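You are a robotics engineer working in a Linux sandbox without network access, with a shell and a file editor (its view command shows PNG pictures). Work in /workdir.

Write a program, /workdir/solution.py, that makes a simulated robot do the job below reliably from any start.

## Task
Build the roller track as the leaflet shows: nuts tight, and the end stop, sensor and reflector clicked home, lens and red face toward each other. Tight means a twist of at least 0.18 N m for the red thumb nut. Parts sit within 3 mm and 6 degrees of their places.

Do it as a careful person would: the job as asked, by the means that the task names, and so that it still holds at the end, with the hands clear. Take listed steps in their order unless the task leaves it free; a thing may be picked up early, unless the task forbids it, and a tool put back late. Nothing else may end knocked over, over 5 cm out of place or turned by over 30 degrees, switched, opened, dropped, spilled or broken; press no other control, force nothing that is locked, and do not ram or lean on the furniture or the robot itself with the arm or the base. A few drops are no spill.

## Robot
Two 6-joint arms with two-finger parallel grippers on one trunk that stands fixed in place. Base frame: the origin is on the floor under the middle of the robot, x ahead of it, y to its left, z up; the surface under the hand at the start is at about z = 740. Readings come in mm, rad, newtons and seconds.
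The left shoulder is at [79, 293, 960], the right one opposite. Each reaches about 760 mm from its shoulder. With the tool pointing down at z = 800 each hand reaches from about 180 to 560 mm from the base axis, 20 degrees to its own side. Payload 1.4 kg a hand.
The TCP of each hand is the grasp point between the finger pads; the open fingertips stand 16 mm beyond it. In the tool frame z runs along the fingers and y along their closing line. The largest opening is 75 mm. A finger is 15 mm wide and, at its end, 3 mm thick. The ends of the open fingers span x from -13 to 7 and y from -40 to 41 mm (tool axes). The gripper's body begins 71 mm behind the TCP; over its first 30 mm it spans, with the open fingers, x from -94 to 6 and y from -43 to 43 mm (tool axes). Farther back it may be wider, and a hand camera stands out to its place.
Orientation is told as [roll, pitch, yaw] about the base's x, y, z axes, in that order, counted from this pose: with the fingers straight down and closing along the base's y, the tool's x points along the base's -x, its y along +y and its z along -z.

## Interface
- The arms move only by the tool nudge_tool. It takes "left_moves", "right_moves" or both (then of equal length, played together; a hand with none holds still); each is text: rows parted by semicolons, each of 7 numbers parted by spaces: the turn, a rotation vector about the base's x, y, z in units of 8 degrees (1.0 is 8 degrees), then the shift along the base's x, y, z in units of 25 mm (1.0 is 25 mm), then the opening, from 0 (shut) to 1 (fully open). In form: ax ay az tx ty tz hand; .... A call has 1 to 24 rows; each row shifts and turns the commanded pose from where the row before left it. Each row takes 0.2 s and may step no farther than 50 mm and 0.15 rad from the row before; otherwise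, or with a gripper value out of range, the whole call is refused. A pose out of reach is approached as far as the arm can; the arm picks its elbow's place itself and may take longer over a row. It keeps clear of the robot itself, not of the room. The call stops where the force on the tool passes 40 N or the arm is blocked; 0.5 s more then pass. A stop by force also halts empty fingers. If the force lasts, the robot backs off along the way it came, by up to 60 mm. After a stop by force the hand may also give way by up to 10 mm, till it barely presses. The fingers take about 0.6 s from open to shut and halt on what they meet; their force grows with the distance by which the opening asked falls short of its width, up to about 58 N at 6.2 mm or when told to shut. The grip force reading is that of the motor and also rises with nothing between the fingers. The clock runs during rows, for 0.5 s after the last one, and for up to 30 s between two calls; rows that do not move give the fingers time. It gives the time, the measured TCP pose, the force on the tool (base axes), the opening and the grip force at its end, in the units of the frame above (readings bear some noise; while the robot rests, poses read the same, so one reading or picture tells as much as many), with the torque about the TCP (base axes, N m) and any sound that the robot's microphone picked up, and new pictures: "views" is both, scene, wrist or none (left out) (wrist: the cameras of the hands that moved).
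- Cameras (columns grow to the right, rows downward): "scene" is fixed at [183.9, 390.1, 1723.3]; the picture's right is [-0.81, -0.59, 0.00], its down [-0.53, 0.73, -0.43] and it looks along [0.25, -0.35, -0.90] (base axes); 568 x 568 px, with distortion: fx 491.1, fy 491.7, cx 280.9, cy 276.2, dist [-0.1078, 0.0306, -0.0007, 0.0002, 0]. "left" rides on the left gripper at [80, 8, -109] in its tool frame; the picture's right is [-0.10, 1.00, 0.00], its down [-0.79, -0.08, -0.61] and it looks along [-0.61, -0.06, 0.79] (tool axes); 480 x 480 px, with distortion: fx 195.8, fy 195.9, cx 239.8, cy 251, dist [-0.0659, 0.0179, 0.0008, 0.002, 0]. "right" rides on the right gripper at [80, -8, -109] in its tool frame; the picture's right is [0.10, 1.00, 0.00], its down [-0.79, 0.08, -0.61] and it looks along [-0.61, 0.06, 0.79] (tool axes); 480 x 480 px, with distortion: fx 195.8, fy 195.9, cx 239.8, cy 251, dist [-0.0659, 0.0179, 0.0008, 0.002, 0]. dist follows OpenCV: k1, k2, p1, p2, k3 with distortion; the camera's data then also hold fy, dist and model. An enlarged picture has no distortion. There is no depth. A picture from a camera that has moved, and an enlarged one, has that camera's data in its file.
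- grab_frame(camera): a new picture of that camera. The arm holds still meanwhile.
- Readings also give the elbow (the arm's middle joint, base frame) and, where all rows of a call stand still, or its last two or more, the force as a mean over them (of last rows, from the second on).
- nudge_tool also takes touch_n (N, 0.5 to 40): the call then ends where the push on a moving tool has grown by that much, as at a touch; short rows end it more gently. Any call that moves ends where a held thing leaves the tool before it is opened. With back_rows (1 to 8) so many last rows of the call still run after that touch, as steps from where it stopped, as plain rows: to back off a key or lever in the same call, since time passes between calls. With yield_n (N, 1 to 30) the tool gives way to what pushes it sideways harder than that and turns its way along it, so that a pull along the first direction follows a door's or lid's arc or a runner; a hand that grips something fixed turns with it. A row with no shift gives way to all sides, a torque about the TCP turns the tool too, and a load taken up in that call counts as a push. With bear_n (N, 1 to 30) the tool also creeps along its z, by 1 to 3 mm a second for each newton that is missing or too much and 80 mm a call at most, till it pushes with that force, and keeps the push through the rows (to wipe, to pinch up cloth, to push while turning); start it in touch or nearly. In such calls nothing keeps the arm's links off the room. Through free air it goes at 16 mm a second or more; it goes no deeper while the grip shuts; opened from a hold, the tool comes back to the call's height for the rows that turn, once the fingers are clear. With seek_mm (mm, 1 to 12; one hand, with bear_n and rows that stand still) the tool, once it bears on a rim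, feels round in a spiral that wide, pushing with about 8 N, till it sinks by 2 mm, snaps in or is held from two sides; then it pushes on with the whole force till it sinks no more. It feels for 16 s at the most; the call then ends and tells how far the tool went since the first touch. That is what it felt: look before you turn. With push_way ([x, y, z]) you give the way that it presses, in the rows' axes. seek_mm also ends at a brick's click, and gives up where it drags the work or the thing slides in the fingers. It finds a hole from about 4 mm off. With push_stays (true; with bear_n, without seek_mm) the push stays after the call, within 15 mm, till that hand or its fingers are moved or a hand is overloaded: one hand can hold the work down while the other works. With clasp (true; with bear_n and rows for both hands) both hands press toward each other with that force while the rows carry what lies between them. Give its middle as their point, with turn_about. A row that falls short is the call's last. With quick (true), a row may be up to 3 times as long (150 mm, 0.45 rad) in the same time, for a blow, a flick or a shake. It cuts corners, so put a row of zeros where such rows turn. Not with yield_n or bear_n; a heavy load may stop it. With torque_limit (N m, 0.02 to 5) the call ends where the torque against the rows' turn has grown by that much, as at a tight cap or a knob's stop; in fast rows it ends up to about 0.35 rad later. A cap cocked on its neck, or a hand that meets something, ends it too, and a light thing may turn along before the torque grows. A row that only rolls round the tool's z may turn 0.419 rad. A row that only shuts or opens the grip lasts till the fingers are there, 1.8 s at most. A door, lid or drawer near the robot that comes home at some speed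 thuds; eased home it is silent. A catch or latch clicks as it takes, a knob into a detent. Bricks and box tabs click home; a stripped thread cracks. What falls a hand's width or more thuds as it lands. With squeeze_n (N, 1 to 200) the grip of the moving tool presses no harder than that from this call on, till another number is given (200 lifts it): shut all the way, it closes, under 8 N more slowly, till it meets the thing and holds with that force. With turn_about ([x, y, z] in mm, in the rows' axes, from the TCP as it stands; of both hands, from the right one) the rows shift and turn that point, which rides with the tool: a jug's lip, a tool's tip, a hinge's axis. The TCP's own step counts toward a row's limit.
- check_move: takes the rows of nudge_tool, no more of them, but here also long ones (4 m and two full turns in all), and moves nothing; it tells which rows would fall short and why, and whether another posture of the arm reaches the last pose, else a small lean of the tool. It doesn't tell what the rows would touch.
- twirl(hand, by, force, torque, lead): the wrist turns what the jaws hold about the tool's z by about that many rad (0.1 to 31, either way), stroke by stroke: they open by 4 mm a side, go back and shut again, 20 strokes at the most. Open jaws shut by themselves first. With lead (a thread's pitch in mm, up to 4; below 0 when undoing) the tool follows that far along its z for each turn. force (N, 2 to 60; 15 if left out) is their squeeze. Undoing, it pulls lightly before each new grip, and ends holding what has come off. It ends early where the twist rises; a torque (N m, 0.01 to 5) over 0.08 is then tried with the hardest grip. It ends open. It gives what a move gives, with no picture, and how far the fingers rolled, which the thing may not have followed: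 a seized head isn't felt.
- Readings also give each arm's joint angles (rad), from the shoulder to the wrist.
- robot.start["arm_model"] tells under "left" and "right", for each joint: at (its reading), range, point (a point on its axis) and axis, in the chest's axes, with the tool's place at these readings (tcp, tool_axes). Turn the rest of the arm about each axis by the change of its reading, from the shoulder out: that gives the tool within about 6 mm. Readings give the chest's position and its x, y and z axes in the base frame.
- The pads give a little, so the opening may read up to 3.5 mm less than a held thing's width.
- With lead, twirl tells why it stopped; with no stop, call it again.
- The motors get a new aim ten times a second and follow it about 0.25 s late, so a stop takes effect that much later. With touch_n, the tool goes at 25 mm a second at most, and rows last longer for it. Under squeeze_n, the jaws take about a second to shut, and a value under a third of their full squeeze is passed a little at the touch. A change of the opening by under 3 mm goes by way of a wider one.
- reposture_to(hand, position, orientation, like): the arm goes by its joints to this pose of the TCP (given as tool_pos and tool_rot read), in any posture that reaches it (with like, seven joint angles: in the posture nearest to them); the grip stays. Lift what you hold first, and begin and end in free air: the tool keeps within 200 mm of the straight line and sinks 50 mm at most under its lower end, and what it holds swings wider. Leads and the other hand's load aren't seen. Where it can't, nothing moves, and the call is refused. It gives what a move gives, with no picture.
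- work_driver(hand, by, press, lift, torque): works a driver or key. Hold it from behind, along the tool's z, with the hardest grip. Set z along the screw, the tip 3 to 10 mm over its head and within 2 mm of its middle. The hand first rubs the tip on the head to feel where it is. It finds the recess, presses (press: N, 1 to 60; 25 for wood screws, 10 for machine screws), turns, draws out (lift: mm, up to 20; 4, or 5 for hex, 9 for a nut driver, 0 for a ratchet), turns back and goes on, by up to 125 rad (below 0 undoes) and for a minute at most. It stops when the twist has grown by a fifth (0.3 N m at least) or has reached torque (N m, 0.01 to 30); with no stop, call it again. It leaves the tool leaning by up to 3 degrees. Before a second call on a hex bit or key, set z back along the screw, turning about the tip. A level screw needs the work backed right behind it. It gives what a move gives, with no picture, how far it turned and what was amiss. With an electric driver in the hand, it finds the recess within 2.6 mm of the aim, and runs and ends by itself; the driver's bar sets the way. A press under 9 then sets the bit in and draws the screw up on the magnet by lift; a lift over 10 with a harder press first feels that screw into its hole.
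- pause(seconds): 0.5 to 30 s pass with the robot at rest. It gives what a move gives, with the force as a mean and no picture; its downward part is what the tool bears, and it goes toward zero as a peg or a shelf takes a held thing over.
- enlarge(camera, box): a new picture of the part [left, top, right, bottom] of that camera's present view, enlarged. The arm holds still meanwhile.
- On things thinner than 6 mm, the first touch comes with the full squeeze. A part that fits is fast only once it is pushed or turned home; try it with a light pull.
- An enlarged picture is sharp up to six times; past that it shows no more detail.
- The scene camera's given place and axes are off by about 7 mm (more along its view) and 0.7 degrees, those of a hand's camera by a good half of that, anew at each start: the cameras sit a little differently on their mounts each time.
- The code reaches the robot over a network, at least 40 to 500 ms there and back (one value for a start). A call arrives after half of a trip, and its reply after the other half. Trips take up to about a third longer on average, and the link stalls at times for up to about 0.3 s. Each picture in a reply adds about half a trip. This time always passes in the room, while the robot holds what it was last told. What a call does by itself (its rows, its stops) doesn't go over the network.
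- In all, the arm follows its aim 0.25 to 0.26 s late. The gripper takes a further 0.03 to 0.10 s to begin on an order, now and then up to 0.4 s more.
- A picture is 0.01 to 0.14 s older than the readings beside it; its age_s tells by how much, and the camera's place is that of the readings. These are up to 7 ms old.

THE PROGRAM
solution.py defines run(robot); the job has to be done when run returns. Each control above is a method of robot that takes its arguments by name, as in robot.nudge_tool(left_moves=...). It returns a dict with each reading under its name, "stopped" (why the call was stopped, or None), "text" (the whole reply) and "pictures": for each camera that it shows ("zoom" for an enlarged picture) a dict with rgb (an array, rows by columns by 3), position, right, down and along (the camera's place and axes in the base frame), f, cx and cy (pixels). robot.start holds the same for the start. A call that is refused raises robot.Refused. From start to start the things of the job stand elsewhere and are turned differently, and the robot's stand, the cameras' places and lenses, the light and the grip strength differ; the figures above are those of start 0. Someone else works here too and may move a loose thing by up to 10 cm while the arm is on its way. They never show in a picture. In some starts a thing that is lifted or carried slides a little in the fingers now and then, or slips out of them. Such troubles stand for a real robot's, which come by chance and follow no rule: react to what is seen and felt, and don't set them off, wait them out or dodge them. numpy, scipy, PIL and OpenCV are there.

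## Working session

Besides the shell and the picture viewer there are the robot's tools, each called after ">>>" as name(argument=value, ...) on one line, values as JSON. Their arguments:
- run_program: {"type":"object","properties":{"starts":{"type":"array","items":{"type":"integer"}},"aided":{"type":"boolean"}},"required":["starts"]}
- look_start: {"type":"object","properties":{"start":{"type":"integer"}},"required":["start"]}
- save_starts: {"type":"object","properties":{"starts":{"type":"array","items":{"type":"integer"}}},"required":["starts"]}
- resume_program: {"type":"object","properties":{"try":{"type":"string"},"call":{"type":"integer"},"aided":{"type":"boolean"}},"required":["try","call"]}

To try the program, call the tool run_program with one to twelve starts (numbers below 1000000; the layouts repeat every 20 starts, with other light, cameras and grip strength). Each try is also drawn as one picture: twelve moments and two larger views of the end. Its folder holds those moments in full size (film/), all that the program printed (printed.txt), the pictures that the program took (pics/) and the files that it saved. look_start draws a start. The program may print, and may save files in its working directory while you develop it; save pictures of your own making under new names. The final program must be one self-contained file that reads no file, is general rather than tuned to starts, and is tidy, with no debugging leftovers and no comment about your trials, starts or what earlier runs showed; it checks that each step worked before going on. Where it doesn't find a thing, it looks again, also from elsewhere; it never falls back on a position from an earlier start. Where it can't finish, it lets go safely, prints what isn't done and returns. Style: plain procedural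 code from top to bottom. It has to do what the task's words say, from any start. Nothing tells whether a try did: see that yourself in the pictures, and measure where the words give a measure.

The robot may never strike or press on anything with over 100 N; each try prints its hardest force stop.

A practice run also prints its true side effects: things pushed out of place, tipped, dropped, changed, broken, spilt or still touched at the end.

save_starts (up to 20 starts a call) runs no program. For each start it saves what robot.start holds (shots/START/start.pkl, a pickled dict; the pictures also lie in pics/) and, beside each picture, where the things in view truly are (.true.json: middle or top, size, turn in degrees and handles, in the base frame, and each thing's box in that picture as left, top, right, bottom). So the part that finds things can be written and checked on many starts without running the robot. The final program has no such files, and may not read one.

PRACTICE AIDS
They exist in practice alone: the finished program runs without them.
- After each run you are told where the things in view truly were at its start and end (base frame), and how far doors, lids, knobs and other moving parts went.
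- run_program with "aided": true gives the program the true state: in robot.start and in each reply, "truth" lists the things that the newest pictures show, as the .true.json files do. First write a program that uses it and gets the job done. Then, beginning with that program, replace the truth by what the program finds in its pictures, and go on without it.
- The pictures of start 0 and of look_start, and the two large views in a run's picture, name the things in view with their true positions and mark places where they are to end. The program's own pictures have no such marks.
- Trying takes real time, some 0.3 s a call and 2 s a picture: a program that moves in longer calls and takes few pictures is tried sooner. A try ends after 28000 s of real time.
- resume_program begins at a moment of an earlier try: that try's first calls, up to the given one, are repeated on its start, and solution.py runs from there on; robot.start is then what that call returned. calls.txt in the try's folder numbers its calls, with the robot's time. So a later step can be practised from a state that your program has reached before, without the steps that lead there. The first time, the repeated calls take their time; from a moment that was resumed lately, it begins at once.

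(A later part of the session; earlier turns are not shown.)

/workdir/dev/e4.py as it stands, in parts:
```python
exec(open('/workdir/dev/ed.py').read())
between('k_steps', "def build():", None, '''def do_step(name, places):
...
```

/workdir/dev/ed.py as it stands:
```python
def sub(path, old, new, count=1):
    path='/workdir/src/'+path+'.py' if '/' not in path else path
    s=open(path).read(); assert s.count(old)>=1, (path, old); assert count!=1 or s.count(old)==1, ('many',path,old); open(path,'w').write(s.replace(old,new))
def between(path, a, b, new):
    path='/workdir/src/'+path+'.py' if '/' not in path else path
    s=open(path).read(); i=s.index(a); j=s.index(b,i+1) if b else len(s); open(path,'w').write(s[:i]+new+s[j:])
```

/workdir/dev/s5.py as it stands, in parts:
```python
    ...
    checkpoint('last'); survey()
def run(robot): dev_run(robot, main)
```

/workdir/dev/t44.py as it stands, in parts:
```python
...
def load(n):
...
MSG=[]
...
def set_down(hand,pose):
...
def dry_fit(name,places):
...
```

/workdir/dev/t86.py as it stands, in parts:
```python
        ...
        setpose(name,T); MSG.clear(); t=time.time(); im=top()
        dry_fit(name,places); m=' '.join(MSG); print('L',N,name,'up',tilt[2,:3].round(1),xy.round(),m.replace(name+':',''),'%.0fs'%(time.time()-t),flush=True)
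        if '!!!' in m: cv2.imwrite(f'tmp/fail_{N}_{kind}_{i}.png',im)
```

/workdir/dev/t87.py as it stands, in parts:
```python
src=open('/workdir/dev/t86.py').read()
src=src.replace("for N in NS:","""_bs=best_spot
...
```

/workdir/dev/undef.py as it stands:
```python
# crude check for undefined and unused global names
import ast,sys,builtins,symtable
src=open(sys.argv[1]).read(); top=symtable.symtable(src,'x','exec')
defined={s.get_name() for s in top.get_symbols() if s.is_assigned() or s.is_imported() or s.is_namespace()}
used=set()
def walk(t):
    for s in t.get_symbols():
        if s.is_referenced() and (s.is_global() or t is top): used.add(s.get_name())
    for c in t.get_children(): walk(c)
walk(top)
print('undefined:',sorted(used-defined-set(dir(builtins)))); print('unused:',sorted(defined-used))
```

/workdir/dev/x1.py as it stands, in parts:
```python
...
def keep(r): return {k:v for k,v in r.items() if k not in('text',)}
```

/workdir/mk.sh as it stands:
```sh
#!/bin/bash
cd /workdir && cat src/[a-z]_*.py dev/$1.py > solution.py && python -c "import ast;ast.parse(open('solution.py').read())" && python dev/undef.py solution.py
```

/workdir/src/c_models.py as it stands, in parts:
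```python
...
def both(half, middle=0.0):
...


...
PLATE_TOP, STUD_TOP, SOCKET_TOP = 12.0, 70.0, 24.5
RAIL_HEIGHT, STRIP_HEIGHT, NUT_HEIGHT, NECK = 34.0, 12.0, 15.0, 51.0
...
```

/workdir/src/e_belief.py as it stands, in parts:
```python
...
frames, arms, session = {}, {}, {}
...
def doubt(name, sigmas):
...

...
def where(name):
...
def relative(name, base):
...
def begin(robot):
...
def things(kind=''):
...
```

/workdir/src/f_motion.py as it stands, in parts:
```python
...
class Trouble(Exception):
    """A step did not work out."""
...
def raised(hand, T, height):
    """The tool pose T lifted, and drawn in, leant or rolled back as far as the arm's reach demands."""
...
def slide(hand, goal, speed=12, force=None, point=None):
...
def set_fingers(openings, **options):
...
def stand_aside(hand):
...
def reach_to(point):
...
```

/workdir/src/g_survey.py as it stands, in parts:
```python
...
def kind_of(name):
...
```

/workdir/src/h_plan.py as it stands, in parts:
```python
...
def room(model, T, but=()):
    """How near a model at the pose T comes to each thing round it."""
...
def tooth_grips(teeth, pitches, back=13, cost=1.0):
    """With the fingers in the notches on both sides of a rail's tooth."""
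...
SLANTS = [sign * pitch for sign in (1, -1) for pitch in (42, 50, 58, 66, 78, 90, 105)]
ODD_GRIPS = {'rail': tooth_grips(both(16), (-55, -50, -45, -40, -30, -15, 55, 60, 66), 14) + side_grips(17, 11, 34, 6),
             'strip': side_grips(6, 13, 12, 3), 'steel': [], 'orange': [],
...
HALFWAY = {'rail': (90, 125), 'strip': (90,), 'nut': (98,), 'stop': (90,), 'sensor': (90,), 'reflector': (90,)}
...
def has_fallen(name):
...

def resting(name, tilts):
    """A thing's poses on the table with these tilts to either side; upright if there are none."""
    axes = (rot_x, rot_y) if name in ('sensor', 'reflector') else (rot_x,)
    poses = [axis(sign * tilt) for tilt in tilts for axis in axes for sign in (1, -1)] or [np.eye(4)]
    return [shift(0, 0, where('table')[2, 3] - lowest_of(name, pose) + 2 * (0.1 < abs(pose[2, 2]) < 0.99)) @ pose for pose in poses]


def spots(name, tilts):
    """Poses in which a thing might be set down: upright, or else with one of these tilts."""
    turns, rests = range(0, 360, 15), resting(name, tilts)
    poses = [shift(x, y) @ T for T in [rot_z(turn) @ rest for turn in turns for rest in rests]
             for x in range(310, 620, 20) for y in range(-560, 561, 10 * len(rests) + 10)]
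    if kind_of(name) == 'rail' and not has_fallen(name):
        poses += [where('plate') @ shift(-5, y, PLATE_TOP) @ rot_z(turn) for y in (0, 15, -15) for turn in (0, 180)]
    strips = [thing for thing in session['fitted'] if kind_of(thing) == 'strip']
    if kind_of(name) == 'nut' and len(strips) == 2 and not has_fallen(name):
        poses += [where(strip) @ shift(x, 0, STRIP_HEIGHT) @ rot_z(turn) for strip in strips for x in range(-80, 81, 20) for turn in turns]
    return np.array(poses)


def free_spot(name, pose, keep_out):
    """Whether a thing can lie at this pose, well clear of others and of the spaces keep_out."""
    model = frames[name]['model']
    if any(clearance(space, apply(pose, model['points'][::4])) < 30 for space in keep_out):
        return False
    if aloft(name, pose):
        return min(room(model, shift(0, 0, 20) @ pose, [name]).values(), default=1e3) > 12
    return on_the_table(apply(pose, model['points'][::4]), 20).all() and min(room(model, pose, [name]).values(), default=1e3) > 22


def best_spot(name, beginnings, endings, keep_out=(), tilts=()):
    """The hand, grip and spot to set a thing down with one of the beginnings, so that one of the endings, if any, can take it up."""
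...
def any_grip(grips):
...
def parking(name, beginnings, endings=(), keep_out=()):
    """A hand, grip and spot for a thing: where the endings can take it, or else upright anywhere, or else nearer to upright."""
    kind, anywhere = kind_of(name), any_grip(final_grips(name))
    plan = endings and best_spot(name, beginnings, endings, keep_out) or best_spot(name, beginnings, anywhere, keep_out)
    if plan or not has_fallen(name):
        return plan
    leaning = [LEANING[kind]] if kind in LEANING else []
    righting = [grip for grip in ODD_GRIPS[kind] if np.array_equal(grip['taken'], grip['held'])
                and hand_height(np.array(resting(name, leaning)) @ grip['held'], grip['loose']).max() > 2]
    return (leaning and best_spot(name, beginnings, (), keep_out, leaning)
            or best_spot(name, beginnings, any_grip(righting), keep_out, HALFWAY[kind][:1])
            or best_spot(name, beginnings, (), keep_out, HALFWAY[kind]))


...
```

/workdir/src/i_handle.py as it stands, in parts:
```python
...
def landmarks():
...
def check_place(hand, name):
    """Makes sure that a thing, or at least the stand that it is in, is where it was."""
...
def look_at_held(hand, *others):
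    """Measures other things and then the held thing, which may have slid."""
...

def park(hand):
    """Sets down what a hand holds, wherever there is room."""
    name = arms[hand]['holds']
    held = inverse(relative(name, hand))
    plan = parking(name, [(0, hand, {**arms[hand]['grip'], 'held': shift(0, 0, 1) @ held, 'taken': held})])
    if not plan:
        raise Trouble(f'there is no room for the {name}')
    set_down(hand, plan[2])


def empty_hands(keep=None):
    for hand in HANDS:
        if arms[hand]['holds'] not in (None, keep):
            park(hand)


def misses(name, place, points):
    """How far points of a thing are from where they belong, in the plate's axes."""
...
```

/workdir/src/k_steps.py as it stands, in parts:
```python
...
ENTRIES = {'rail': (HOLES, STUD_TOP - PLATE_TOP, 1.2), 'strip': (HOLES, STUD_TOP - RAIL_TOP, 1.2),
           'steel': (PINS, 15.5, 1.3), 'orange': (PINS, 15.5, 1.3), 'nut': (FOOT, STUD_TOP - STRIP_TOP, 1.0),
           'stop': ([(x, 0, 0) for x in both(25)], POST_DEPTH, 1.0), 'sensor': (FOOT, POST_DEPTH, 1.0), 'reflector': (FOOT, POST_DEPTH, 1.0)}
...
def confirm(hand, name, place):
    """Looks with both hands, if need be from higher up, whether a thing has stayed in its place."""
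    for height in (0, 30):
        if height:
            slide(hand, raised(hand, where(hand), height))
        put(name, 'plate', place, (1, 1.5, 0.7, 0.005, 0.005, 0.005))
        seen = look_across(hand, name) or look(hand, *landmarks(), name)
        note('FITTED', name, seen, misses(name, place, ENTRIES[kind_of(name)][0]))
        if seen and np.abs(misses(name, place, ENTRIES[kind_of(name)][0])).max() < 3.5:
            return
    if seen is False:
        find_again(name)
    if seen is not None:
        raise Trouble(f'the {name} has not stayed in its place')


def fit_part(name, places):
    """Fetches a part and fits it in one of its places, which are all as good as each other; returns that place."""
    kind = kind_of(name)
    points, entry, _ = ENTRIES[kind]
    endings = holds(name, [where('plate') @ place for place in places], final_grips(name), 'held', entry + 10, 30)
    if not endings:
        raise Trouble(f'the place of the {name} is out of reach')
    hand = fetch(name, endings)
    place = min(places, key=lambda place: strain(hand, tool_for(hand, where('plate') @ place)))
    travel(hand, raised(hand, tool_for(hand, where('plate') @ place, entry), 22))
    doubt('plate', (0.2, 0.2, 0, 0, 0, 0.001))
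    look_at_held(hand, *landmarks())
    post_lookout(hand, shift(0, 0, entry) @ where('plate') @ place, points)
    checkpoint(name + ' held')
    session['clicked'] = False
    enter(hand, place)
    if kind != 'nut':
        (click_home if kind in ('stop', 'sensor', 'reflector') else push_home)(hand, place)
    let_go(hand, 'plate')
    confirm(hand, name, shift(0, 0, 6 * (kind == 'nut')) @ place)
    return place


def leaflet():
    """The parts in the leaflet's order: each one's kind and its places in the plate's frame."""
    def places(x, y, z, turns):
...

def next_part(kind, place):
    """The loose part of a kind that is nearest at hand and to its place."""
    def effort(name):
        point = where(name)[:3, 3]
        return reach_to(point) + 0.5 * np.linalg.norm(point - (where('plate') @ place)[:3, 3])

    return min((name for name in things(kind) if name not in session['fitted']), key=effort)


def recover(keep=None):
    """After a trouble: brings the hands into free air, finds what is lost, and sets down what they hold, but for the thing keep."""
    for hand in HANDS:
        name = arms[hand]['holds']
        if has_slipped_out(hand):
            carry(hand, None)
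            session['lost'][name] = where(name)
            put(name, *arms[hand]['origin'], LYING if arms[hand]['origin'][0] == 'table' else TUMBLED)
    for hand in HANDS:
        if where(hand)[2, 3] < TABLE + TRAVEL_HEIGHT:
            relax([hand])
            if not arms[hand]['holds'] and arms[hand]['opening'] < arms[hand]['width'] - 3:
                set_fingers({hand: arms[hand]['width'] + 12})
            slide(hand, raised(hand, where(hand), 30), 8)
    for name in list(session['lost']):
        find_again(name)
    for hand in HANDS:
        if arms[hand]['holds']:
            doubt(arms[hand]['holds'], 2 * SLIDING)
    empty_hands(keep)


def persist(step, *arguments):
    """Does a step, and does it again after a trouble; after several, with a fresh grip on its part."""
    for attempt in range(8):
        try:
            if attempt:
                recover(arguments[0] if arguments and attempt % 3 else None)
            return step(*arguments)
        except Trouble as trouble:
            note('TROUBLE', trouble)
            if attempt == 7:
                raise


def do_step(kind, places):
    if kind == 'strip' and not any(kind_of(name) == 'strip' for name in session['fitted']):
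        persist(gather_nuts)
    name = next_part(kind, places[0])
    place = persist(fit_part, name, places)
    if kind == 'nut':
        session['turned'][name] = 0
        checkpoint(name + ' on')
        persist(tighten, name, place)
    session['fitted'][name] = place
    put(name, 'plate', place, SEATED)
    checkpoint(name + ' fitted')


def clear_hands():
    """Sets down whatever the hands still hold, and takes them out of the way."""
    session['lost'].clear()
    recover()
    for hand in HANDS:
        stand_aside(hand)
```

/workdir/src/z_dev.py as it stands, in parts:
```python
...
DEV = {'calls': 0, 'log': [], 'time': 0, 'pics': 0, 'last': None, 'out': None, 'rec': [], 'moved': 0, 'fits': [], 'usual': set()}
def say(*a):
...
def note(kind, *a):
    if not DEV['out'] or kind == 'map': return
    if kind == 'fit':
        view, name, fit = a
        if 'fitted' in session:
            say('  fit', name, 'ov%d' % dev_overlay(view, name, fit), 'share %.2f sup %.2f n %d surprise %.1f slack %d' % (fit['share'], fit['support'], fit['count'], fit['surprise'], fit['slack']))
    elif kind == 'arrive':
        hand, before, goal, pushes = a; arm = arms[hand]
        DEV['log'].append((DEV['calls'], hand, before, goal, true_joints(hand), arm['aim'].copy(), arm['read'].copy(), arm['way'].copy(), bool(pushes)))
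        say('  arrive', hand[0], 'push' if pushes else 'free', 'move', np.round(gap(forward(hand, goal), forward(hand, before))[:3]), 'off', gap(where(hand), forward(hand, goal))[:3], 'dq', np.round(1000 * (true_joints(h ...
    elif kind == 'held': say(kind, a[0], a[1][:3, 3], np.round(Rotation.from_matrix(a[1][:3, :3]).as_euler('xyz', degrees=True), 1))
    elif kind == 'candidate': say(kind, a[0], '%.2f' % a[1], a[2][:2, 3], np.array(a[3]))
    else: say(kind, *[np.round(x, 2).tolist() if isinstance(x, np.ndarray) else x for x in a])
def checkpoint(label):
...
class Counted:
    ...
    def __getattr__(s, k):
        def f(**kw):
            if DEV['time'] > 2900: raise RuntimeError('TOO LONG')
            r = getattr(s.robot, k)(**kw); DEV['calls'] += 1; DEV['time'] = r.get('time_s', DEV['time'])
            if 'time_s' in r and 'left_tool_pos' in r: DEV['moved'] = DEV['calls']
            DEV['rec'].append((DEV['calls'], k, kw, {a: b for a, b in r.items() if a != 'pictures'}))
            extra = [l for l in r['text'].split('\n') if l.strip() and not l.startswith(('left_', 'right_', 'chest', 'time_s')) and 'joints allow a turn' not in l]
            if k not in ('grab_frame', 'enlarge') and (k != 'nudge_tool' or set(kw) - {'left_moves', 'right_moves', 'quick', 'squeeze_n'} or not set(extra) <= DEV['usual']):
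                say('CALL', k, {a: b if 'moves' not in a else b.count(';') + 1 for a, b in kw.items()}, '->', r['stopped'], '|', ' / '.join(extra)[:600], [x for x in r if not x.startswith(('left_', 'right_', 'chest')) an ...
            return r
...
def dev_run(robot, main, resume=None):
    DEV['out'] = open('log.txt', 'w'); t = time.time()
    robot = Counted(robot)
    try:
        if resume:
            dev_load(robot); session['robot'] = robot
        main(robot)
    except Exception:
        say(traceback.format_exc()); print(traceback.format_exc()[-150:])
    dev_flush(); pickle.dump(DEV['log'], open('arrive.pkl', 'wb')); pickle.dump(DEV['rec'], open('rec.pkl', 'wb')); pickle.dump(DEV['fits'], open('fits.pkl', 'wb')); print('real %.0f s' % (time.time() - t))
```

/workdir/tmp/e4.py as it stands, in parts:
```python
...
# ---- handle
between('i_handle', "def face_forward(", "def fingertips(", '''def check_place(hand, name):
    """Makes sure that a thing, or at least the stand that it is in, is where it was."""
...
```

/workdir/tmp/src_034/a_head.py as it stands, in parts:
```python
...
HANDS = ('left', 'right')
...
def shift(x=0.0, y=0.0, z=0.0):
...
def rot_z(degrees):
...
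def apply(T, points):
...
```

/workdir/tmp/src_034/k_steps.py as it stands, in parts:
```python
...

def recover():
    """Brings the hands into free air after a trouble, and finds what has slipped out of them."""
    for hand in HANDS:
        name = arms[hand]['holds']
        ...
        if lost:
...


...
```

View /workdir/tmp/fail_5_rail_0.png

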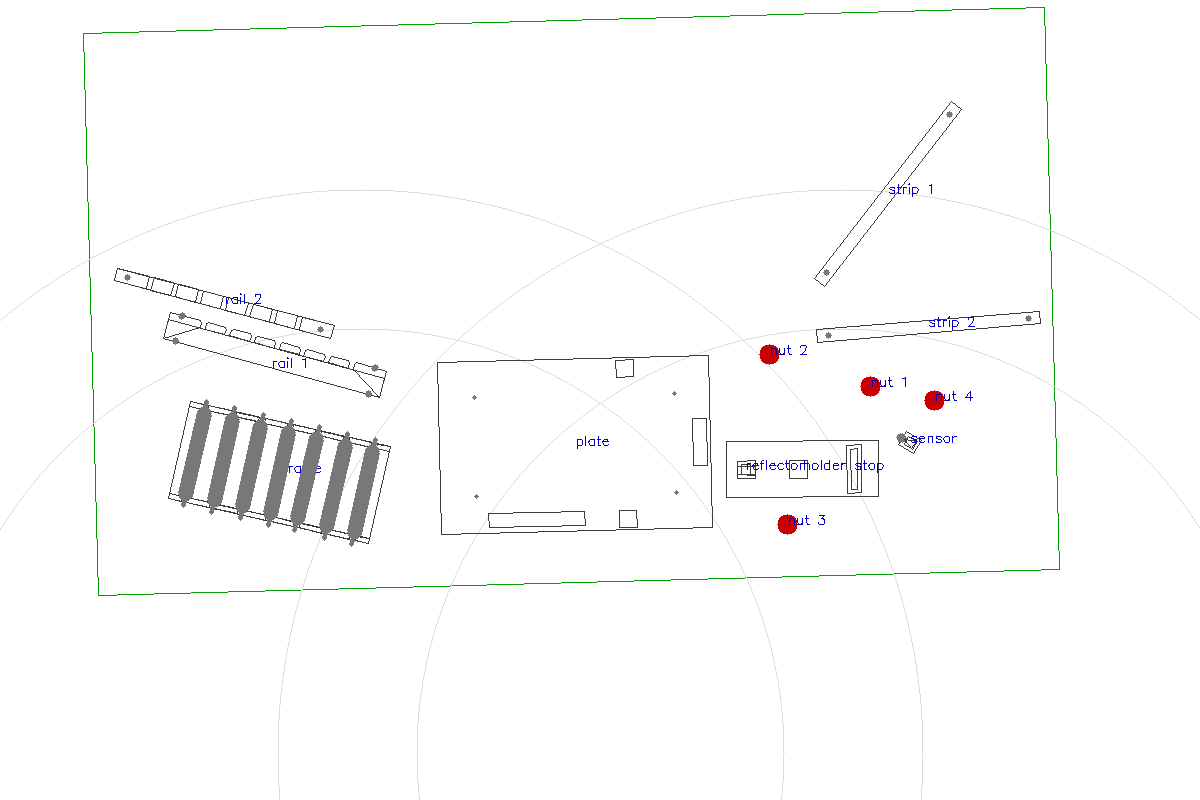

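```bash
cd /workdir && python - <<'EOF'
exec(open('dev/ed.py').read())
between('h_plan','def spots(','def free_spot(','''def spots(name, tilts):
    """Poses in which a thing might be set down: upright, or else with one of these tilts."""
    turns, rests = range(0, 360, 15), resting(name, tilts)
    poses = [shift(x, y) @ T for T in [rot_z(turn) @ rest for turn in turns for rest in rests]
             for x in range(310, 680, 20) for y in range(-560, 561, 10 * len(rests) + 10)]
    if kind_of(name) == 'rail':
        poses += [where('plate') @ shift(-5, y, PLATE_TOP - where('table')[2, 3]) @ rot_z(turn) @ rest
                  for y in (0, 15, -15, -30) for turn in (0, 180) for rest in rests]
    strips = [thing for thing in session['fitted'] if kind_of(thing) == 'strip']
    if kind_of(name) == 'nut' and len(strips) == 2 and not has_fallen(name):
        poses += [where(strip) @ shift(x, 0, STRIP_HEIGHT) @ rot_z(turn) for strip in strips for x in range(-80, 81, 20) for turn in turns]
    return np.array(poses)


''')
sub('h_plan',"""            or best_spot(name, beginnings, any_grip(righting), keep_out, HALFWAY[kind][:1])
            or best_spot(name, beginnings, (), keep_out, HALFWAY[kind]))
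""","""            or best_spot(name, beginnings, any_grip(righting), keep_out, HALFWAY[kind][:1])
            or where(name)[2, 2] < -0.5 and best_spot(name, beginnings, (), keep_out, HALFWAY[kind][-1:]))
""")
sub('h_plan',"tooth_grips(both(16), (-55,","tooth_grips((-48, -16, 16, 48), (-55,")
sub('j_bring',"""    for hand in HANDS:
        if arms[hand]['holds'] == name:
            if any(ending[1] == hand and np.allclose(ending[2]['held'], arms[hand]['grip']['held']) for ending in endings):
                return hand
            park(hand)
""","""    for _, hand, grip in endings:
        if arms[hand]['holds'] == name and np.allclose(grip['held'], arms[hand]['grip']['held']):
            return hand
    empty_hands()
""")
sub('i_handle',"""def empty_hands(keep=None):
    for hand in HANDS:
        if arms[hand]['holds'] not in (None, keep):
""","""def empty_hands():
    for hand in HANDS:
        if arms[hand]['holds']:
""")
sub('k_steps','''def fit_part(name, places):
    """Fetches a part and fits it in one of its places, which are all as good as each other; returns that place."""
    kind = kind_of(name)
''','''def next_part(kind, place):
    """The loose part of a kind that is in a hand or on the plate, or else nearest at hand and to its place."""
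    def effort(name):
        point = where(name)[:3, 3]
        hindrance = -2000 if frames[name]['parent'] in HANDS else -1000 if on_plate(name) else 1000 * has_fallen(name)
        return hindrance + reach_to(point) + 0.5 * np.linalg.norm(point - (where('plate') @ place)[:3, 3])

    return min((name for name in things(kind) if name not in session['fitted']), key=effort)


def fit_part(kind, places):
    """Fetches a part and fits it in one of its places, which are all as good as each other; returns the part and the place."""
    name = next_part(kind, places[0])
''')
sub('k_steps',"""    confirm(hand, name, shift(0, 0, 6 * (kind == 'nut')) @ place)
    return place
""","""    confirm(hand, name, shift(0, 0, 6 * (kind == 'nut')) @ place)
    return name, place
""")
s=open('src/k_steps.py').read(); i=s.rindex('def next_part('); j=s.index('def recover('); open('src/k_steps.py','w').write(s[:i]+s[j:])
sub('k_steps','''def recover(keep=None):
    """After a trouble: brings the hands into free air, finds what is lost, and sets down what they hold, but for the thing keep."""''',
'''def recover():
    """After a trouble: brings the hands into free air and finds what is lost."""''')
sub('k_steps',"    empty_hands(keep)\n","")
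sub('k_steps',"""            if attempt:
                recover(arguments[0] if arguments and attempt % 3 else None)
""","""            if attempt:
                recover()
            if attempt % 3 == 0 or step is not fit_part:
                empty_hands()
""")
sub('k_steps',"""    name = next_part(kind, places[0])
    place = persist(fit_part, name, places)
""","""    name, place = persist(fit_part, kind, places)
""")
sub('k_steps',"""    recover()
    for hand in HANDS:
        stand_aside(hand)""","""    recover()
    empty_hands()
    for hand in HANDS:
        stand_aside(hand)""")
sub('h_plan','''def resting(name, tilts):''','''def on_plate(name):
    return np.all(np.abs(apply(relative(name, 'plate'), frames[name]['model']['points'])[:, :2]) < (165, 103), axis=1).any()


def resting(name, tilts):''')
sub('dev/t86.py',"dry_fit(name,places); m=","""
        if next_part(kind,places[0])!=name:
            dry_fit(next_part(kind,places[0]),places); places2=[p for k,p in leaflet() if k==kind][1]; MSG.append('|||')
        else: places2=places
        dry_fit(name,places2); m=""".lstrip())
EOF
rm -f tmp/fail_*; timeout 570 python dev/t86.py 0,1,2,3,4,5,6,8,9 rail > tmp/o1 2>&1 & timeout 570 python dev/t86.py 10,11,12,13,14,15,16,17,18,19 rail > tmp/o2 2>&1; wait; cut -c1-330 tmp/o1 tmp/o2
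```

```text
L 0 rail 1 up [0. 1. 0.] [609. 237.] rail 2:l40t/0.1 park(445,-84,12)l40t/0.5; rail 2:r10/0.0 -> r10/0.0 ||| drag60@20/0.1; l40/0.3 park(670,340,8 tilt90)l40/0.2; l-40t/0.2 park(550,460,0)l-40t/0.2; l10/0.0 -> l10/0.3 23s
L 0 rail 1 up [ 0. -1.  0.] [624. 263.] rail 2:l40t/0.1 park(445,-84,12)l40t/0.5; rail 2:r10/0.0 -> r10/0.0 ||| l-50t/0.0 park(570,480,0)l-50t/0.3; l20/0.0 -> l20/0.3 8s
L 0 rail 1 up [ 0.  0. -1.] [566. 227.] rail 2:l40t/0.1 park(445,-84,12)l40t/0.5; rail 2:r10/0.0 -> r10/0.0 ||| l0/0.2 park(590,220,28 tilt125)l0/0.0; drag20@17/0.0; l40/1.2 park(670,340,8 tilt90)l40/0.5; l-40t/0.2 park(550,460,0)l-40t/0.2; l10/0.0 -> l10/0.3 42s
L 1 rail 1 up [0. 1. 0.] [576. 386.] rail 2:l45t/0.0 park(510,460,0)l45t/0.0; rail 2:l20/0.1 -> l20/0.1 ||| drag40@17/0.0; l15/0.2 park(590,340,8 tilt90)l15/0.1; l-40t/0.1 park(610,360,0)l-40t/0.2; l20/0.1 -> l20/0.1 19s
L 1 rail 1 up [ 0. -1.  0.] [596. 410.] rail 2:l45t/0.0 park(570,300,0)l45t/0.1; rail 2:l20/0.1 -> l20/0.1 ||| l-55t/0.1 park(610,380,0)l-55t/0.3; l20/0.0 -> l20/0.1 5s
L 1 rail 1 up [ 0.  0. -1.] [580. 405.] rail 2:l45t/0.0 park(570,280,0)l45t/0.1; rail 2:l20/0.1 -> l20/0.1 ||| l0/1.1 park(570,400,28 tilt125)l0/0.0; drag60@14/0.0; l15/0.1 park(590,340,8 tilt90)l15/0.1; l-40t/0.1 park(610,360,0)l-40t/0.2; l20/0.1 -> l20/0.1 36s
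L 2 rail 1 up [0. 1. 0.] [579. 229.] rail 2:l30t/0.0 park(610,400,0)l30t/0.1; rail 2:l40/0.2 -> l40/0.2 ||| l40/0.4 park(670,220,8 tilt90)l40/0.1; l-40t/0.2 park(550,460,0)l-40t/0.2; l10/0.0 -> l10/0.3 19s
L 2 rail 1 up [ 0. -1.  0.] [581. 321.] rail 2:l30t/0.0 park(550,500,0)l30t/0.2; rail 2:l40/0.1 -> l40/0.2 ||| l-55t/0.0 park(590,420,0)l-55t/0.4; l20/0.0 -> l20/0.3 14s
L 2 rail 1 up [ 0.  0. -1.] [582. 223.] rail 2:l30t/0.0 park(610,380,0)l30t/0.1; rail 2:l40/0.2 -> l40/0.2 ||| l30/0.4 park(610,220,28 tilt125)l30/0.0; l40/1.5 park(670,220,8 tilt90)l40/0.1; l-40t/0.2 park(550,460,0)l-40t/0.2; l10/0.0 -> l10/0.3 31s
L 3 rail 1 up [0. 1. 0.] [618. 365.] rail 2:l55t/0.2 park(456,79,12)l55t/0.2; rail 2:l10/0.1 -> l10/0.1 ||| drag20@26/0.0; !!!there is no way to fetch the rail 1 11s
L 3 rail 1 up [ 0. -1.  0.] [649. 388.] rail 2:l55t/0.2 park(456,79,12)l55t/0.2; rail 2:l10/0.1 -> l10/0.1 ||| l-55t/0.1 park(670,280,0)l-55t/1.4; l30/0.4 -> l30/0.2 13s
L 3 rail 1 up [ 0.  0. -1.] [633. 401.] rail 2:l55t/0.2 park(456,79,12)l55t/0.2; rail 2:l10/0.1 -> l10/0.1 ||| !!!there is no way to fetch the rail 1 8s
L 4 rail 2 up [0. 1. 0.] [602. 223.] rail 1:l45t/0.0 park(630,440,0)l45t/0.2; rail 1:l40/0.2 -> l40/0.2 ||| !!!there is no way to fetch the rail 2 5s
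L 4 rail 2 up [ 0. -1.  0.] [635. 179.] rail 1:l45t/0.0 park(630,440,0)l45t/0.2; rail 1:l40/0.2 -> l40/0.2 ||| l-50t/0.0 park(390,420,0)l-50t/1.3; l10/0.0 -> l10/0.2 12s
L 4 rail 2 up [ 0.  0. -1.] [634. 225.] rail 1:l45t/0.0 park(630,440,0)l45t/0.2; rail 1:l40/0.2 -> l40/0.2 ||| drag20@23/0.0; !!!there is no way to fetch the rail 2 5s
L 5 rail 1 up [0. 1. 0.] [541. 411.] rail 2:l40/0.6 -> l40/0.2 ||| l15/0.1 park(590,280,8 tilt90)l15/0.2; l-40t/0.1 park(610,280,0)l-40t/0.4; l20/0.0 -> l20/0.1 18s
L 5 rail 1 up [ 0. -1.  0.] [533. 404.] rail 2:l40/0.6 -> l40/0.2 ||| l-50t/0.1 park(610,360,0)l-50t/0.3; l20/0.0 -> l20/0.1 4s
L 5 rail 1 up [ 0.  0. -1.] [533. 416.] rail 2:l40/0.6 -> l40/0.2 ||| l0/0.0 park(550,460,28 tilt125)l0/0.0; !!!there is no way to fetch the rail 1 15s
L 6 rail 1 up [0. 1. 0.] [561. 195.] rail 2:l45t/0.2 park(650,320,0)l45t/0.2; rail 2:l40/0.2 -> l40/0.2 ||| l30/0.2 park(630,220,8 tilt90)l30/0.1; l-40t/0.2 park(550,380,0)l-40t/0.2; l10/0.0 -> l10/0.3 26s
L 6 rail 1 up [ 0. -1.  0.] [513. 275.] rail 2:l45t/0.2 park(650,240,0)l45t/0.2; rail 2:l40/0.2 -> l40/0.2 ||| l0/0.0 park(530,340,8 tilt90)l0/0.0; l-50t/0.0 park(550,400,0)l-50t/0.3; l10/0.0 -> l10/0.3 18s
L 6 rail 1 up [ 0.  0. -1.] [499. 301.] rail 2:l45t/0.2 park(650,240,0)l45t/0.2; rail 2:l40/0.2 -> l40/0.2 ||| l0/0.0 park(550,280,28 tilt125)l0/0.0; l0/0.2 park(530,340,8 tilt90)l0/0.0; l-50t/0.0 park(550,400,0)l-50t/0.3; l10/0.0 -> l10/0.3 37s
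L 8 rail 2 up [0. 1. 0.] [536. 348.] rail 1:l40/0.9 -> l40/0.2 ||| l15/0.1 park(530,520,8 tilt90)l15/0.0; l-40t/0.2 park(530,500,0)l-40t/0.2; l10/0.0 -> l10/0.1 22s
L 8 rail 2 up [ 0. -1.  0.] [530. 389.] rail 1:l40/0.9 -> l40/0.2 ||| l-55t/0.0 park(550,500,0)l-55t/0.3; l20/0.1 -> l20/0.1 4s
L 8 rail 2 up [ 0.  0. -1.] [547. 317.] rail 1:l40/0.9 -> l40/0.2 ||| l0/0.0 park(550,310,28 tilt125)l0/0.0; l15/0.4 park(590,400,8 tilt90)l15/0.2; l-40t/0.2 park(530,500,0)l-40t/0.2; l10/0.0 -> l10/0.1 35s
L 9 rail 1 up [0. 1. 0.] [657. 440.] rail 2:l55t/0.0 park(590,220,0)l55t/0.1; rail 2:l30/0.2 -> l30/0.1 ||| drag80@38/0.0; drag20@20/0.0; !!!there is no way to fetch the rail 1 18s
L 9 rail 1 up [ 0. -1.  0.] [635. 437.] rail 2:l50t/0.4 park(650,180,0)l50t/0.3; rail 2:l30/0.3 -> l30/0.1 ||| l-55t/0.1 park(590,520,0)l-55t/0.5; l20/0.3 -> l20/0.1 13s
L 10 rail 1 up [0. 1. 0.] [580. 331.] rail 2:l35t/0.1 park(530,540,0)l35t/0.2; rail 2:l20/0.1 -> l20/0.1 ||| !!!there is no way to fetch the rail 1 10s
L 10 rail 1 up [ 0. -1.  0.] [595. 396.] rail 2:l40t/0.0 park(456,20,12)l40t/0.1; rail 2:l20/0.1 -> l20/0.1 ||| l-50t/0.0 park(650,300,0)l-50t/1.0; l30/0.1 -> l30/0.1 18s
L 10 rail 1 up [ 0.  0. -1.] [569. 368.] rail 2:l35t/0.1 park(510,540,0)l35t/0.2; rail 2:l30/0.1 -> l30/0.1 ||| l0/0.3 park(590,340,28 tilt125)l0/0.0; drag20@17/0.0; l30/1.4 park(570,550,8 tilt90)l30/0.1; l-40t/0.3 park(450,540,0)l-40t/0.2; l10/0.0 -> l10/0.0 49s
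L 11 rail 1 up [0. 1. 0.] [669. 391.] rail 2:l60t/1.3 park(456,25,12)l60t/0.7; rail 2:l20/0.1 -> l20/0.1 ||| drag60@35/0.1; !!!there is no way to fetch the rail 1 13s
L 11 rail 1 up [ 0. -1.  0.] [653. 373.] rail 2:drag80@68/0.9; rail 2:drag40@71/1.2; rail 2:l50t/1.0 park(456,25,12)l50t/0.6; rail 2:l20/0.1 -> l20/0.1 ||| l-55t/0.1 park(630,540,0)l-55t/1.0; l30/0.5 -> l30/0.1 16s
L 11 rail 1 up [ 0.  0. -1.] [641. 319.] rail 2:drag80@62/1.8; drag20@23/0.0; !!!there is no way to fetch the rail 1 ||| !!!there is no way to fetch the rail 1 8s
L 12 rail 1 up [0. 1. 0.] [523. 326.] rail 2:l40t/0.1 park(590,500,0)l40t/0.2; rail 2:l30/0.1 -> l30/0.1 ||| l15/0.1 park(530,520,8 tilt90)l15/0.0; l-40t/0.3 park(530,500,0)l-40t/0.2; l10/0.0 -> l10/0.2 31s
L 12 rail 1 up [ 0. -1.  0.] [618. 347.] rail 2:l40t/0.1 park(550,280,0)l40t/0.1; rail 2:l30/0.2 -> l30/0.1 ||| l-55t/0.1 park(530,480,0)l-55t/0.3; l10/0.0 -> l10/0.2 5s
L 12 rail 1 up [ 0.  0. -1.] [567. 344.] rail 2:l40t/0.1 park(590,220,0)l40t/0.1; rail 2:l30/0.1 -> l30/0.1 ||| l15/0.1 park(570,340,28 tilt125)l15/0.0; l30/0.7 park(630,340,8 tilt90)l30/0.1; l-40t/0.2 park(530,480,0)l-40t/0.2; l10/0.0 -> l10/0.2 36s
L 13 rail 1 up [0. 1. 0.] [545. 374.] rail 2:l50t/0.1 park(550,560,0)l50t/0.2; rail 2:l20/0.1 -> l20/0.1 ||| l15/0.2 park(456,22,20 tilt90)l15/0.1; l-40t/0.4 park(450,220,0)l-40t/0.2; l10/0.0 -> l10/0.0 27s
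L 13 rail 1 up [ 0. -1.  0.] [602. 324.] rail 2:l50t/0.1 park(570,540,0)l50t/0.2; rail 2:l30/0.1 -> l30/0.1 ||| l-55t/0.0 park(550,560,0)l-55t/0.7; l20/0.1 -> l20/0.1 8s
L 13 rail 1 up [ 0.  0. -1.] [621. 315.] rail 2:l50t/0.1 park(570,540,0)l50t/0.2; rail 2:l30/0.1 -> l30/0.1 ||| drag20@17/0.0; !!!there is no way to fetch the rail 1 5s
L 14 rail 1 up [0. 1. 0.] [594. 345.] rail 2:l45t/0.1 park(530,420,0)l45t/0.0; rail 2:l20/0.1 -> l20/0.1 ||| drag40@20/0.0; l0/0.3 park(455,68,20 tilt90)l0/0.0; r-40t/0.7 park(430,-440,0)r-40t/0.2; r10/0.0 -> r10/0.3 33s
L 14 rail 1 up [ 0. -1.  0.] [584. 386.] rail 2:l45t/0.1 park(455,68,12)l45t/0.1; rail 2:l20/0.1 -> l20/0.1 ||| l-50t/0.1 park(630,480,0)l-50t/0.9; l30/0.1 -> l30/0.1 20s
L 14 rail 1 up [ 0.  0. -1.] [566. 359.] rail 2:l45t/0.1 park(530,560,0)l45t/0.2; rail 2:l20/0.1 -> l20/0.1 ||| l0/0.2 park(590,340,28 tilt125)l0/0.0; drag20@17/0.0; l15/1.6 park(455,68,20 tilt90)l15/0.1; r-40t/0.7 park(430,-440,0)r-40t/0.2; r10/0.0 -> r10/0.3 56s
L 15 rail 2 up [0. 1. 0.] [566. 224.] rail 1:l35t/0.0 park(630,380,0)l35t/0.1; rail 1:l40/0.2 -> l40/0.2 ||| l40/0.4 park(670,310,8 tilt90)l40/0.2; l-40t/0.2 park(550,460,0)l-40t/0.2; l10/0.0 -> l10/0.3 29s
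L 15 rail 2 up [ 0. -1.  0.] [607. 211.] rail 1:l35t/0.0 park(610,420,0)l35t/0.1; rail 1:l40/0.2 -> l40/0.2 ||| l-55t/0.0 park(530,480,0)l-55t/0.3; l10/0.0 -> l10/0.3 12s
L 15 rail 2 up [ 0.  0. -1.] [572. 205.] rail 1:l35t/0.0 park(630,320,0)l35t/0.1; rail 1:l40/0.2 -> l40/0.2 ||| l30/0.1 park(610,190,28 tilt125)l30/0.0; l40/1.2 park(670,310,8 tilt90)l40/0.2; l-40t/0.2 park(550,460,0)l-40t/0.2; l10/0.0 -> l10/0.3 33s
L 16 rail 1 up [0. 1. 0.] [550. 403.] rail 2:l30t/0.0 park(444,90,12)l30t/0.1; rail 2:l10/0.0 -> l10/0.0 ||| l0/0.5 park(444,90,20 tilt90)l0/0.0; l-45t/0.4 park(650,260,0)l-45t/0.7; l30/0.1 -> l30/0.1 47s
L 16 rail 1 up [ 0. -1.  0.] [559. 342.] rail 2:l30t/0.0 park(444,90,12)l30t/0.1; rail 2:l10/0.0 -> l10/0.0 ||| l-50t/0.0 park(650,260,0)l-50t/0.6; l30/0.1 -> l30/0.1 17s
```

```bash
cd /workdir && python - <<'EOF'
import glob,re,collections
for f in sorted(glob.glob('runs/032_*/log.txt')):
    n=b=0; runs=0; mx=0; moved=[]
    for l in open(f):
        g=re.search(r'fit plate ov\d+ share (\S+) sup (\S+) n (\d+)',l)
        if g and int(g[3])>=10:
            n+=1; bad=float(g[1])<0.6 or float(g[2])<0.3; b+=bad; runs=runs+1 if bad else 0; mx=max(mx,runs)
        if 'had moved' in l or 'TROUBLE' in l: moved.append(l.split('TROUBLE')[-1].strip()[:40])
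    print(f,n,b,mx,collections.Counter(moved).most_common(5))
EOF
```

```text
runs/032_start44/log.txt 144 1 1 [('there is no way up from here', 21)]
runs/032_start45/log.txt 313 14 1 [('the sensor faces another way', 1), ('the arm did not get there: out of reach,', 1)]
runs/032_start46/log.txt 293 0 0 [('the sensor cannot be made out', 7)]
runs/032_start48/log.txt 285 10 1 []
runs/032_start49/log.txt 215 29 8 [('there is no way to fetch the nut 1', 5), ('the nut 1 had moved', 1), ('the nut 1 has not stayed in its place', 1)]
runs/032_start52/log.txt 28 0 0 [('the rail 1 had moved', 6), ('the sensor faces another way', 1), ('the arm did not get there: stopped in ro', 1), ('130  184.5 GIVEUP rail 1 the rail 1 had ', 1)]
runs/032_start53/log.txt 308 8 2 [('the nut 1 had moved', 3), ('the arm did not get there: stopped in ro', 1), ('the sensor faces another way', 1)]
runs/032_start54/log.txt 311 2 1 [('the nut 2 does not run down the stud', 1), ('the sensor faces another way', 1), ('the arm did not get there: stopped in ro', 1)]
runs/032_start55/log.txt 295 2 1 [('the strip 2 had moved', 3)]
runs/032_start56/log.txt 280 16 3 [('the fingers missed the nut 3', 1)]
runs/032_start57/log.txt 301 6 1 [('the sensor faces another way', 1), ('the rail 2 had moved', 1), ('the strip 2 had moved', 1), ('the fingers missed the strip 2', 1), ('the nut 2 does not go in', 1)]
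runs/032_start59/log.txt 291 11 2 []
```

```bash
cd /workdir && python - <<'EOF'
exec(open('dev/ed.py').read())
between('i_handle','def park(','def empty_hands(','''def park(hand):
    """Sets down what a hand holds, wherever there is room."""
    plan = parking(arms[hand]['holds'], [(0, hand, arms[hand]['grip'])])
    if not plan:
        raise Trouble(f"there is no room for the {arms[hand]['holds']}")
    set_down(hand, plan[2])


''')
sub('k_steps',"""    if seen is not None:
        raise Trouble(f'the {name} has not stayed in its place')""","""    if seen is not None and np.abs(misses(name, place, ENTRIES[kind_of(name)][0])).max() > 3.5:
        raise Trouble(f'the {name} has not stayed in its place')""")
sub('k_steps',"""    doubt('plate', (0.2, 0.2, 0, 0, 0, 0.001))
    look_at_held(hand, *landmarks())
""","""    doubt('plate', (0.2, 0.2, 0, 0, 0, 0.001))
    check_place(hand, 'plate')
    look_at_held(hand, *landmarks()[1:])
""")
sub('k_steps',"        except Trouble as trouble:\n            note('TROUBLE', trouble)\n            if attempt == 7:\n                raise\n",
"        except (Trouble, ValueError) as trouble:    # the latter from a fit that has nothing to go on\n            note('TROUBLE', trouble, traceback.format_exc() * isinstance(trouble, ValueError))\n            reason = trouble\n    raise Trouble(reason)\n")
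open('src/l_run.py','w').write('''def run(robot):
    begin(robot)
    steps = leaflet()
    try:
        persist(find_everything)
        checkpoint('surveyed')
        persist(bring_plate)
        checkpoint('plate')
        while steps:
            do_step(*steps[0])
            steps.pop(0)
    except Trouble as trouble:
        print(f'Given up, as {trouble}.  Not done:', ', '.join(kind for kind, _ in steps))
    try:
        persist(clear_hands)
    except Trouble as trouble:
        print(f'The hands are not clear, as {trouble}.')


''')
sub('z_dev',"DEV['time'] > 2900","DEV['time'] > DEV.get('limit', 3100)")
sub('z_dev',"print('real %.0f s' % (time.time() - t))","say('END'); print('real %.0f s sim %.0f cpu %.0f' % (time.time() - t, DEV['time'], time.process_time()), 'troubles', DEV.get('troubles', 0))")
sub('z_dev',"    if kind == 'fit':\n","    if kind == 'TROUBLE': DEV['troubles'] = DEV.get('troubles', 0) + 1\n    if kind == 'fit':\n")
EOF
cat > dev/s4.py <<'EOF'
_run = run
def run(robot): dev_run(robot, _run)
EOF
cat > dev/s6.py <<'EOF'
# full pipeline with deliberate drops in some starts
START = int(re.search(r'start(\d+)', os.getcwd())[1]) if re.search(r'start(\d+)', os.getcwd()) else -1
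DROPS = {64: [('rail', 'lift', 110), ('steel', 'plate', 0), ('nut', 'lift', 100)],
         68: [('rail', 'plate', 0), ('steel', 'lift', 60), ('strip', 'plate', 0), ('sensor', 'lift', 80)],
         75: [('rail', 'lift', 60), ('orange', 'plate', 0), ('nut', 'plate', 0), ('stop', 'lift', 80)],
         79: [('steel', 'lift', 10), ('strip', 'lift', 100), ('nut', 'lift', 120), ('reflector', 'lift', 80)]}.get(START, [])
def drop(hand, when):
    name = arms[hand]['holds']
    for d in DROPS:
        if d[:2] == (kind_of(name), when) and (kind_of(name) != 'steel' or len(session['fitted']) >= 4):
            DROPS.remove(d)
            if d[2]: slide(hand, raised(hand, where(hand), d[2]))
            say('DROP', name, when); checkpoint('drop ' + name)
            set_fingers({hand: 55}); set_fingers({hand: 0})
_take_up, _post_lookout = take_up, post_lookout
def take_up(hand, name, grip): _take_up(hand, name, grip); drop(hand, 'lift')
def post_lookout(hand, pose, points): drop(hand, 'plate'); _post_lookout(hand, pose, points)
_run = run
def run(robot): print(START, os.getcwd()[-30:]); dev_run(robot, _run)
EOF
./mk.sh s6; cat runs/032_start48/printed.txt | head; grep -n "getcwd" -r dev/*.py | head -3
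```

```text
undefined: []
unused: ['sigmas_of']
failed [] sim 1673 cpu 132
real 2412 s
dev/s6.py:2:START = int(re.search(r'start(\d+)', os.getcwd())[1]) if re.search(r'start(\d+)', os.getcwd()) else -1
dev/s6.py:19:def run(robot): print(START, os.getcwd()[-30:]); dev_run(robot, _run)
```

```bash
cd /workdir && head -12 dev/s5.py; python - <<'EOF'
import pickle,glob
for n in (4,8,15,19,12,16):
    s=pickle.load(open(f'shots/{n}/start.pkl','rb')); print(n,s['left_tool_pos'],s['right_tool_pos'])
for f in ('runs/032_start44','runs/032_start48','runs/032_start55','runs/032_start59'):
    print(f,[l for l in open(f+'/log.txt') if 'candidate plate' in l][:1])
for n in (4,8,15,19,0,1,2,3,7,10,11,18):
    fr=pickle.load(open(f'tmp/state{n}.pkl','rb'))[0]; print(n,fr['plate']['pose'][:2,3].round(),fr['holder']['pose'][:2,3].round())
EOF
```

```text
def main(robot):
    begin(robot); find_everything()
    persist(bring_plate)
    rng=np.random.default_rng(int(abs(robot.start['left_tool_pos'][0])*10)); steps=leaflet()
    for kind,k in (('rail',0),('steel',2),('strip',9),('nut',11),('orange',7),('stop',15),('sensor',16),('reflector',17),('nut',13),('steel',4),('rail',1),('strip',10)):
        try:
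            if rng.random()<0.25: continue
            name=next_part(kind,steps[k][1][0]); opts=holds(name,[where(name)],GRIPS[kind],'taken',20,1)
            if not opts or opts[0][0]>2: continue
            _,hand,grip=opts[0]; take_up(hand,name,grip)
            goal=at_travel_height(hand,raised(hand,min((tool_for(hand,where('plate')@p) for p in steps[k][1]),key=lambda T:min(strain(hand,T),9)),60))
            if strain(hand,goal)>3: goal=tool_pose((420,100*SIDE[hand],900),-20*SIDE[hand],10)
4 [352.1, 250.3, 978.7] [285.5, -430.9, 1016.5]
8 [304.6, 249.5, 1006.2] [300.6, -400.5, 955.4]
15 [260.8, 466.5, 956.4] [267.7, -460.7, 956.3]
19 [245.0, 489.5, 978.5] [281.3, -440.2, 955.6]
12 [327.5, 267.9, 957.3] [288.2, -421.2, 955.0]
16 [326.0, 224.2, 957.6] [295.7, -415.0, 956.5]
runs/032_start44 ['  21   25.8 candidate plate 0.83 [542.5 -32.5] [0.72 0.95]\n']
runs/032_start48 ['  21   25.7 candidate plate 0.81 [540. -30.] [0.7  0.94]\n']
runs/032_start55 ['  21   25.9 candidate plate 0.84 [537.5 -80. ] [0.79 0.93]\n']
runs/032_start59 ['  21   27.8 candidate plate 0.82 [550. -25.] [0.64 0.95]\n']
4 [530. -35.] [ 415. -329.]
8 [529. -36.] [ 398. -356.]
15 [540. -75.] [ 433. -387.]
19 [524. -28.] [ 427. -322.]
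0 [524. -89.] [ 408. -395.]
1 [522.  57.] [ 465. -285.]
2 [541. -68.] [ 433. -381.]
3 [591.  74.] [ 483. -236.]
7 [ 569. -139.] [ 526. -474.]
10 [536.  16.] [ 492. -280.]
11 [586.  20.] [ 457. -275.]
18 [527.  14.] [ 420. -282.]
```

```bash
cd /workdir && python - <<'EOF'
import pickle,glob,numpy as np
S={n:np.r_[s['left_tool_pos'],s['right_tool_pos']] for n in range(20) for s in [pickle.load(open(f'shots/{n}/start.pkl','rb'))]}
for f in sorted(glob.glob('runs/032_*')):
    t=open(f+'/calls.txt').read()[:300] if 0 else ''
    import json
    j=json.load(open(sorted(glob.glob(f+'/pics/*left.json'))[0])); print(f,j['position'],end=' ')
    j=json.load(open(glob.glob(f'shots/{int(f.split("start")[1])%20}/pics/*left.json')[0])); print(j['position'], sorted(glob.glob(f+'/pics/*left.json'))[0][-20:])
EOF
```

```text
runs/032_start44 [155.1, 496.6, 1127.2] [271.4, 257.1, 1088.7] 4/pics/000_left.json
runs/032_start45 [151.7, 502.2, 1128.3] [286.3, 257.2, 1068.1] 5/pics/000_left.json
runs/032_start46 [177.5, 471.6, 1116.4] [265.6, 197.5, 1068.2] 6/pics/000_left.json
runs/032_start48 [226.6, 258.5, 1132.6] [224.7, 259.0, 1116.4] 8/pics/000_left.json
runs/032_start49 [214.6, 166.1, 1134.9] [154.2, 500.7, 1111.1] 9/pics/000_left.json
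runs/032_start52 [226.6, 254.7, 1067.3] [247.0, 276.0, 1067.4] 2/pics/000_left.json
runs/032_start53 [270.1, 188.6, 1068.1] [280.2, 227.1, 1067.7] 3/pics/000_left.json
runs/032_start54 [213.9, 165.3, 1109.9] [207.6, 175.9, 1100.7] 4/pics/000_left.json
runs/032_start55 [242.8, 533.2, 1069.3] [181.5, 472.4, 1067.1] 5/pics/000_left.json
runs/032_start56 [258.6, 281.3, 1067.2] [245.0, 232.5, 1067.4] 6/pics/000_left.json
runs/032_start57 [288.9, 227.9, 1068.4] [265.2, 196.7, 1068.5] 7/pics/000_left.json
runs/032_start59 [247.8, 227.8, 1067.9] [167.4, 495.5, 1086.7] 9/pics/000_left.json
```

```bash
cd /workdir && python - <<'EOF'
import pickle,numpy as np
sig={n:np.concatenate([fr[k]['pose'][:2,3]-fr['plate']['pose'][:2,3] for k in ('holder','cradle','sensor')]).round().tolist() for n in range(20) for fr in [pickle.load(open(f'tmp/state{n}.pkl','rb'))[0]]}
open('dev/sig.py','w').write(f'''SIG = {sig}
def layout():
    s = np.concatenate([frames[k]['pose'][:2, 3] - frames['plate']['pose'][:2, 3] for k in ('holder', 'cradle', 'sensor')])
    return min(SIG, key=lambda n: np.abs(s - SIG[n]).sum())
''')
EOF
cat dev/sig.py > dev/s6.py; cat >> dev/s6.py <<'EOF'
# full pipeline with deliberate drops in some layouts
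PLAN = {4: [('rail', 'lift', 110), ('steel', 'plate', 0), ('nut', 'lift', 100)],
        8: [('rail', 'plate', 0), ('steel', 'lift', 60), ('strip', 'plate', 0), ('sensor', 'lift', 80)],
        15: [('rail', 'lift', 60), ('orange', 'plate', 0), ('nut', 'plate', 0), ('stop', 'lift', 80)],
        19: [('steel', 'lift', 10), ('strip', 'lift', 100), ('nut', 'lift', 120), ('reflector', 'lift', 80)]}
DROPS = []
def drop(hand, when):
    name = arms[hand]['holds']
    for d in DROPS:
        if d[:2] == (kind_of(name), when) and (kind_of(name) not in ('steel', 'nut', 'strip', 'sensor') or len(session['fitted']) >= 4):
            DROPS.remove(d)
            if d[2]: slide(hand, raised(hand, where(hand), d[2]))
            say('DROP', name, when); checkpoint('drop ' + name)
            set_fingers({hand: 55}); set_fingers({hand: 0})
_take_up, _post_lookout, _find_everything = take_up, post_lookout, find_everything
def take_up(hand, name, grip): _take_up(hand, name, grip); drop(hand, 'lift')
def post_lookout(hand, pose, points): drop(hand, 'plate'); _post_lookout(hand, pose, points)
def find_everything(): _find_everything(); DROPS[:] = PLAN.get(layout(), []); print('layout', layout())
_run = run
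def run(robot): dev_run(robot, _run)
EOF
./mk.sh s6; rm -rf tmp/src_035; cp -r src tmp/src_035; df -h /workdir | tail -1; du -sh runs
```

```text
undefined: []
unused: ['sigmas_of']
/dev/vda        252G  7.6G   74G  10% /
5.8G	runs
```

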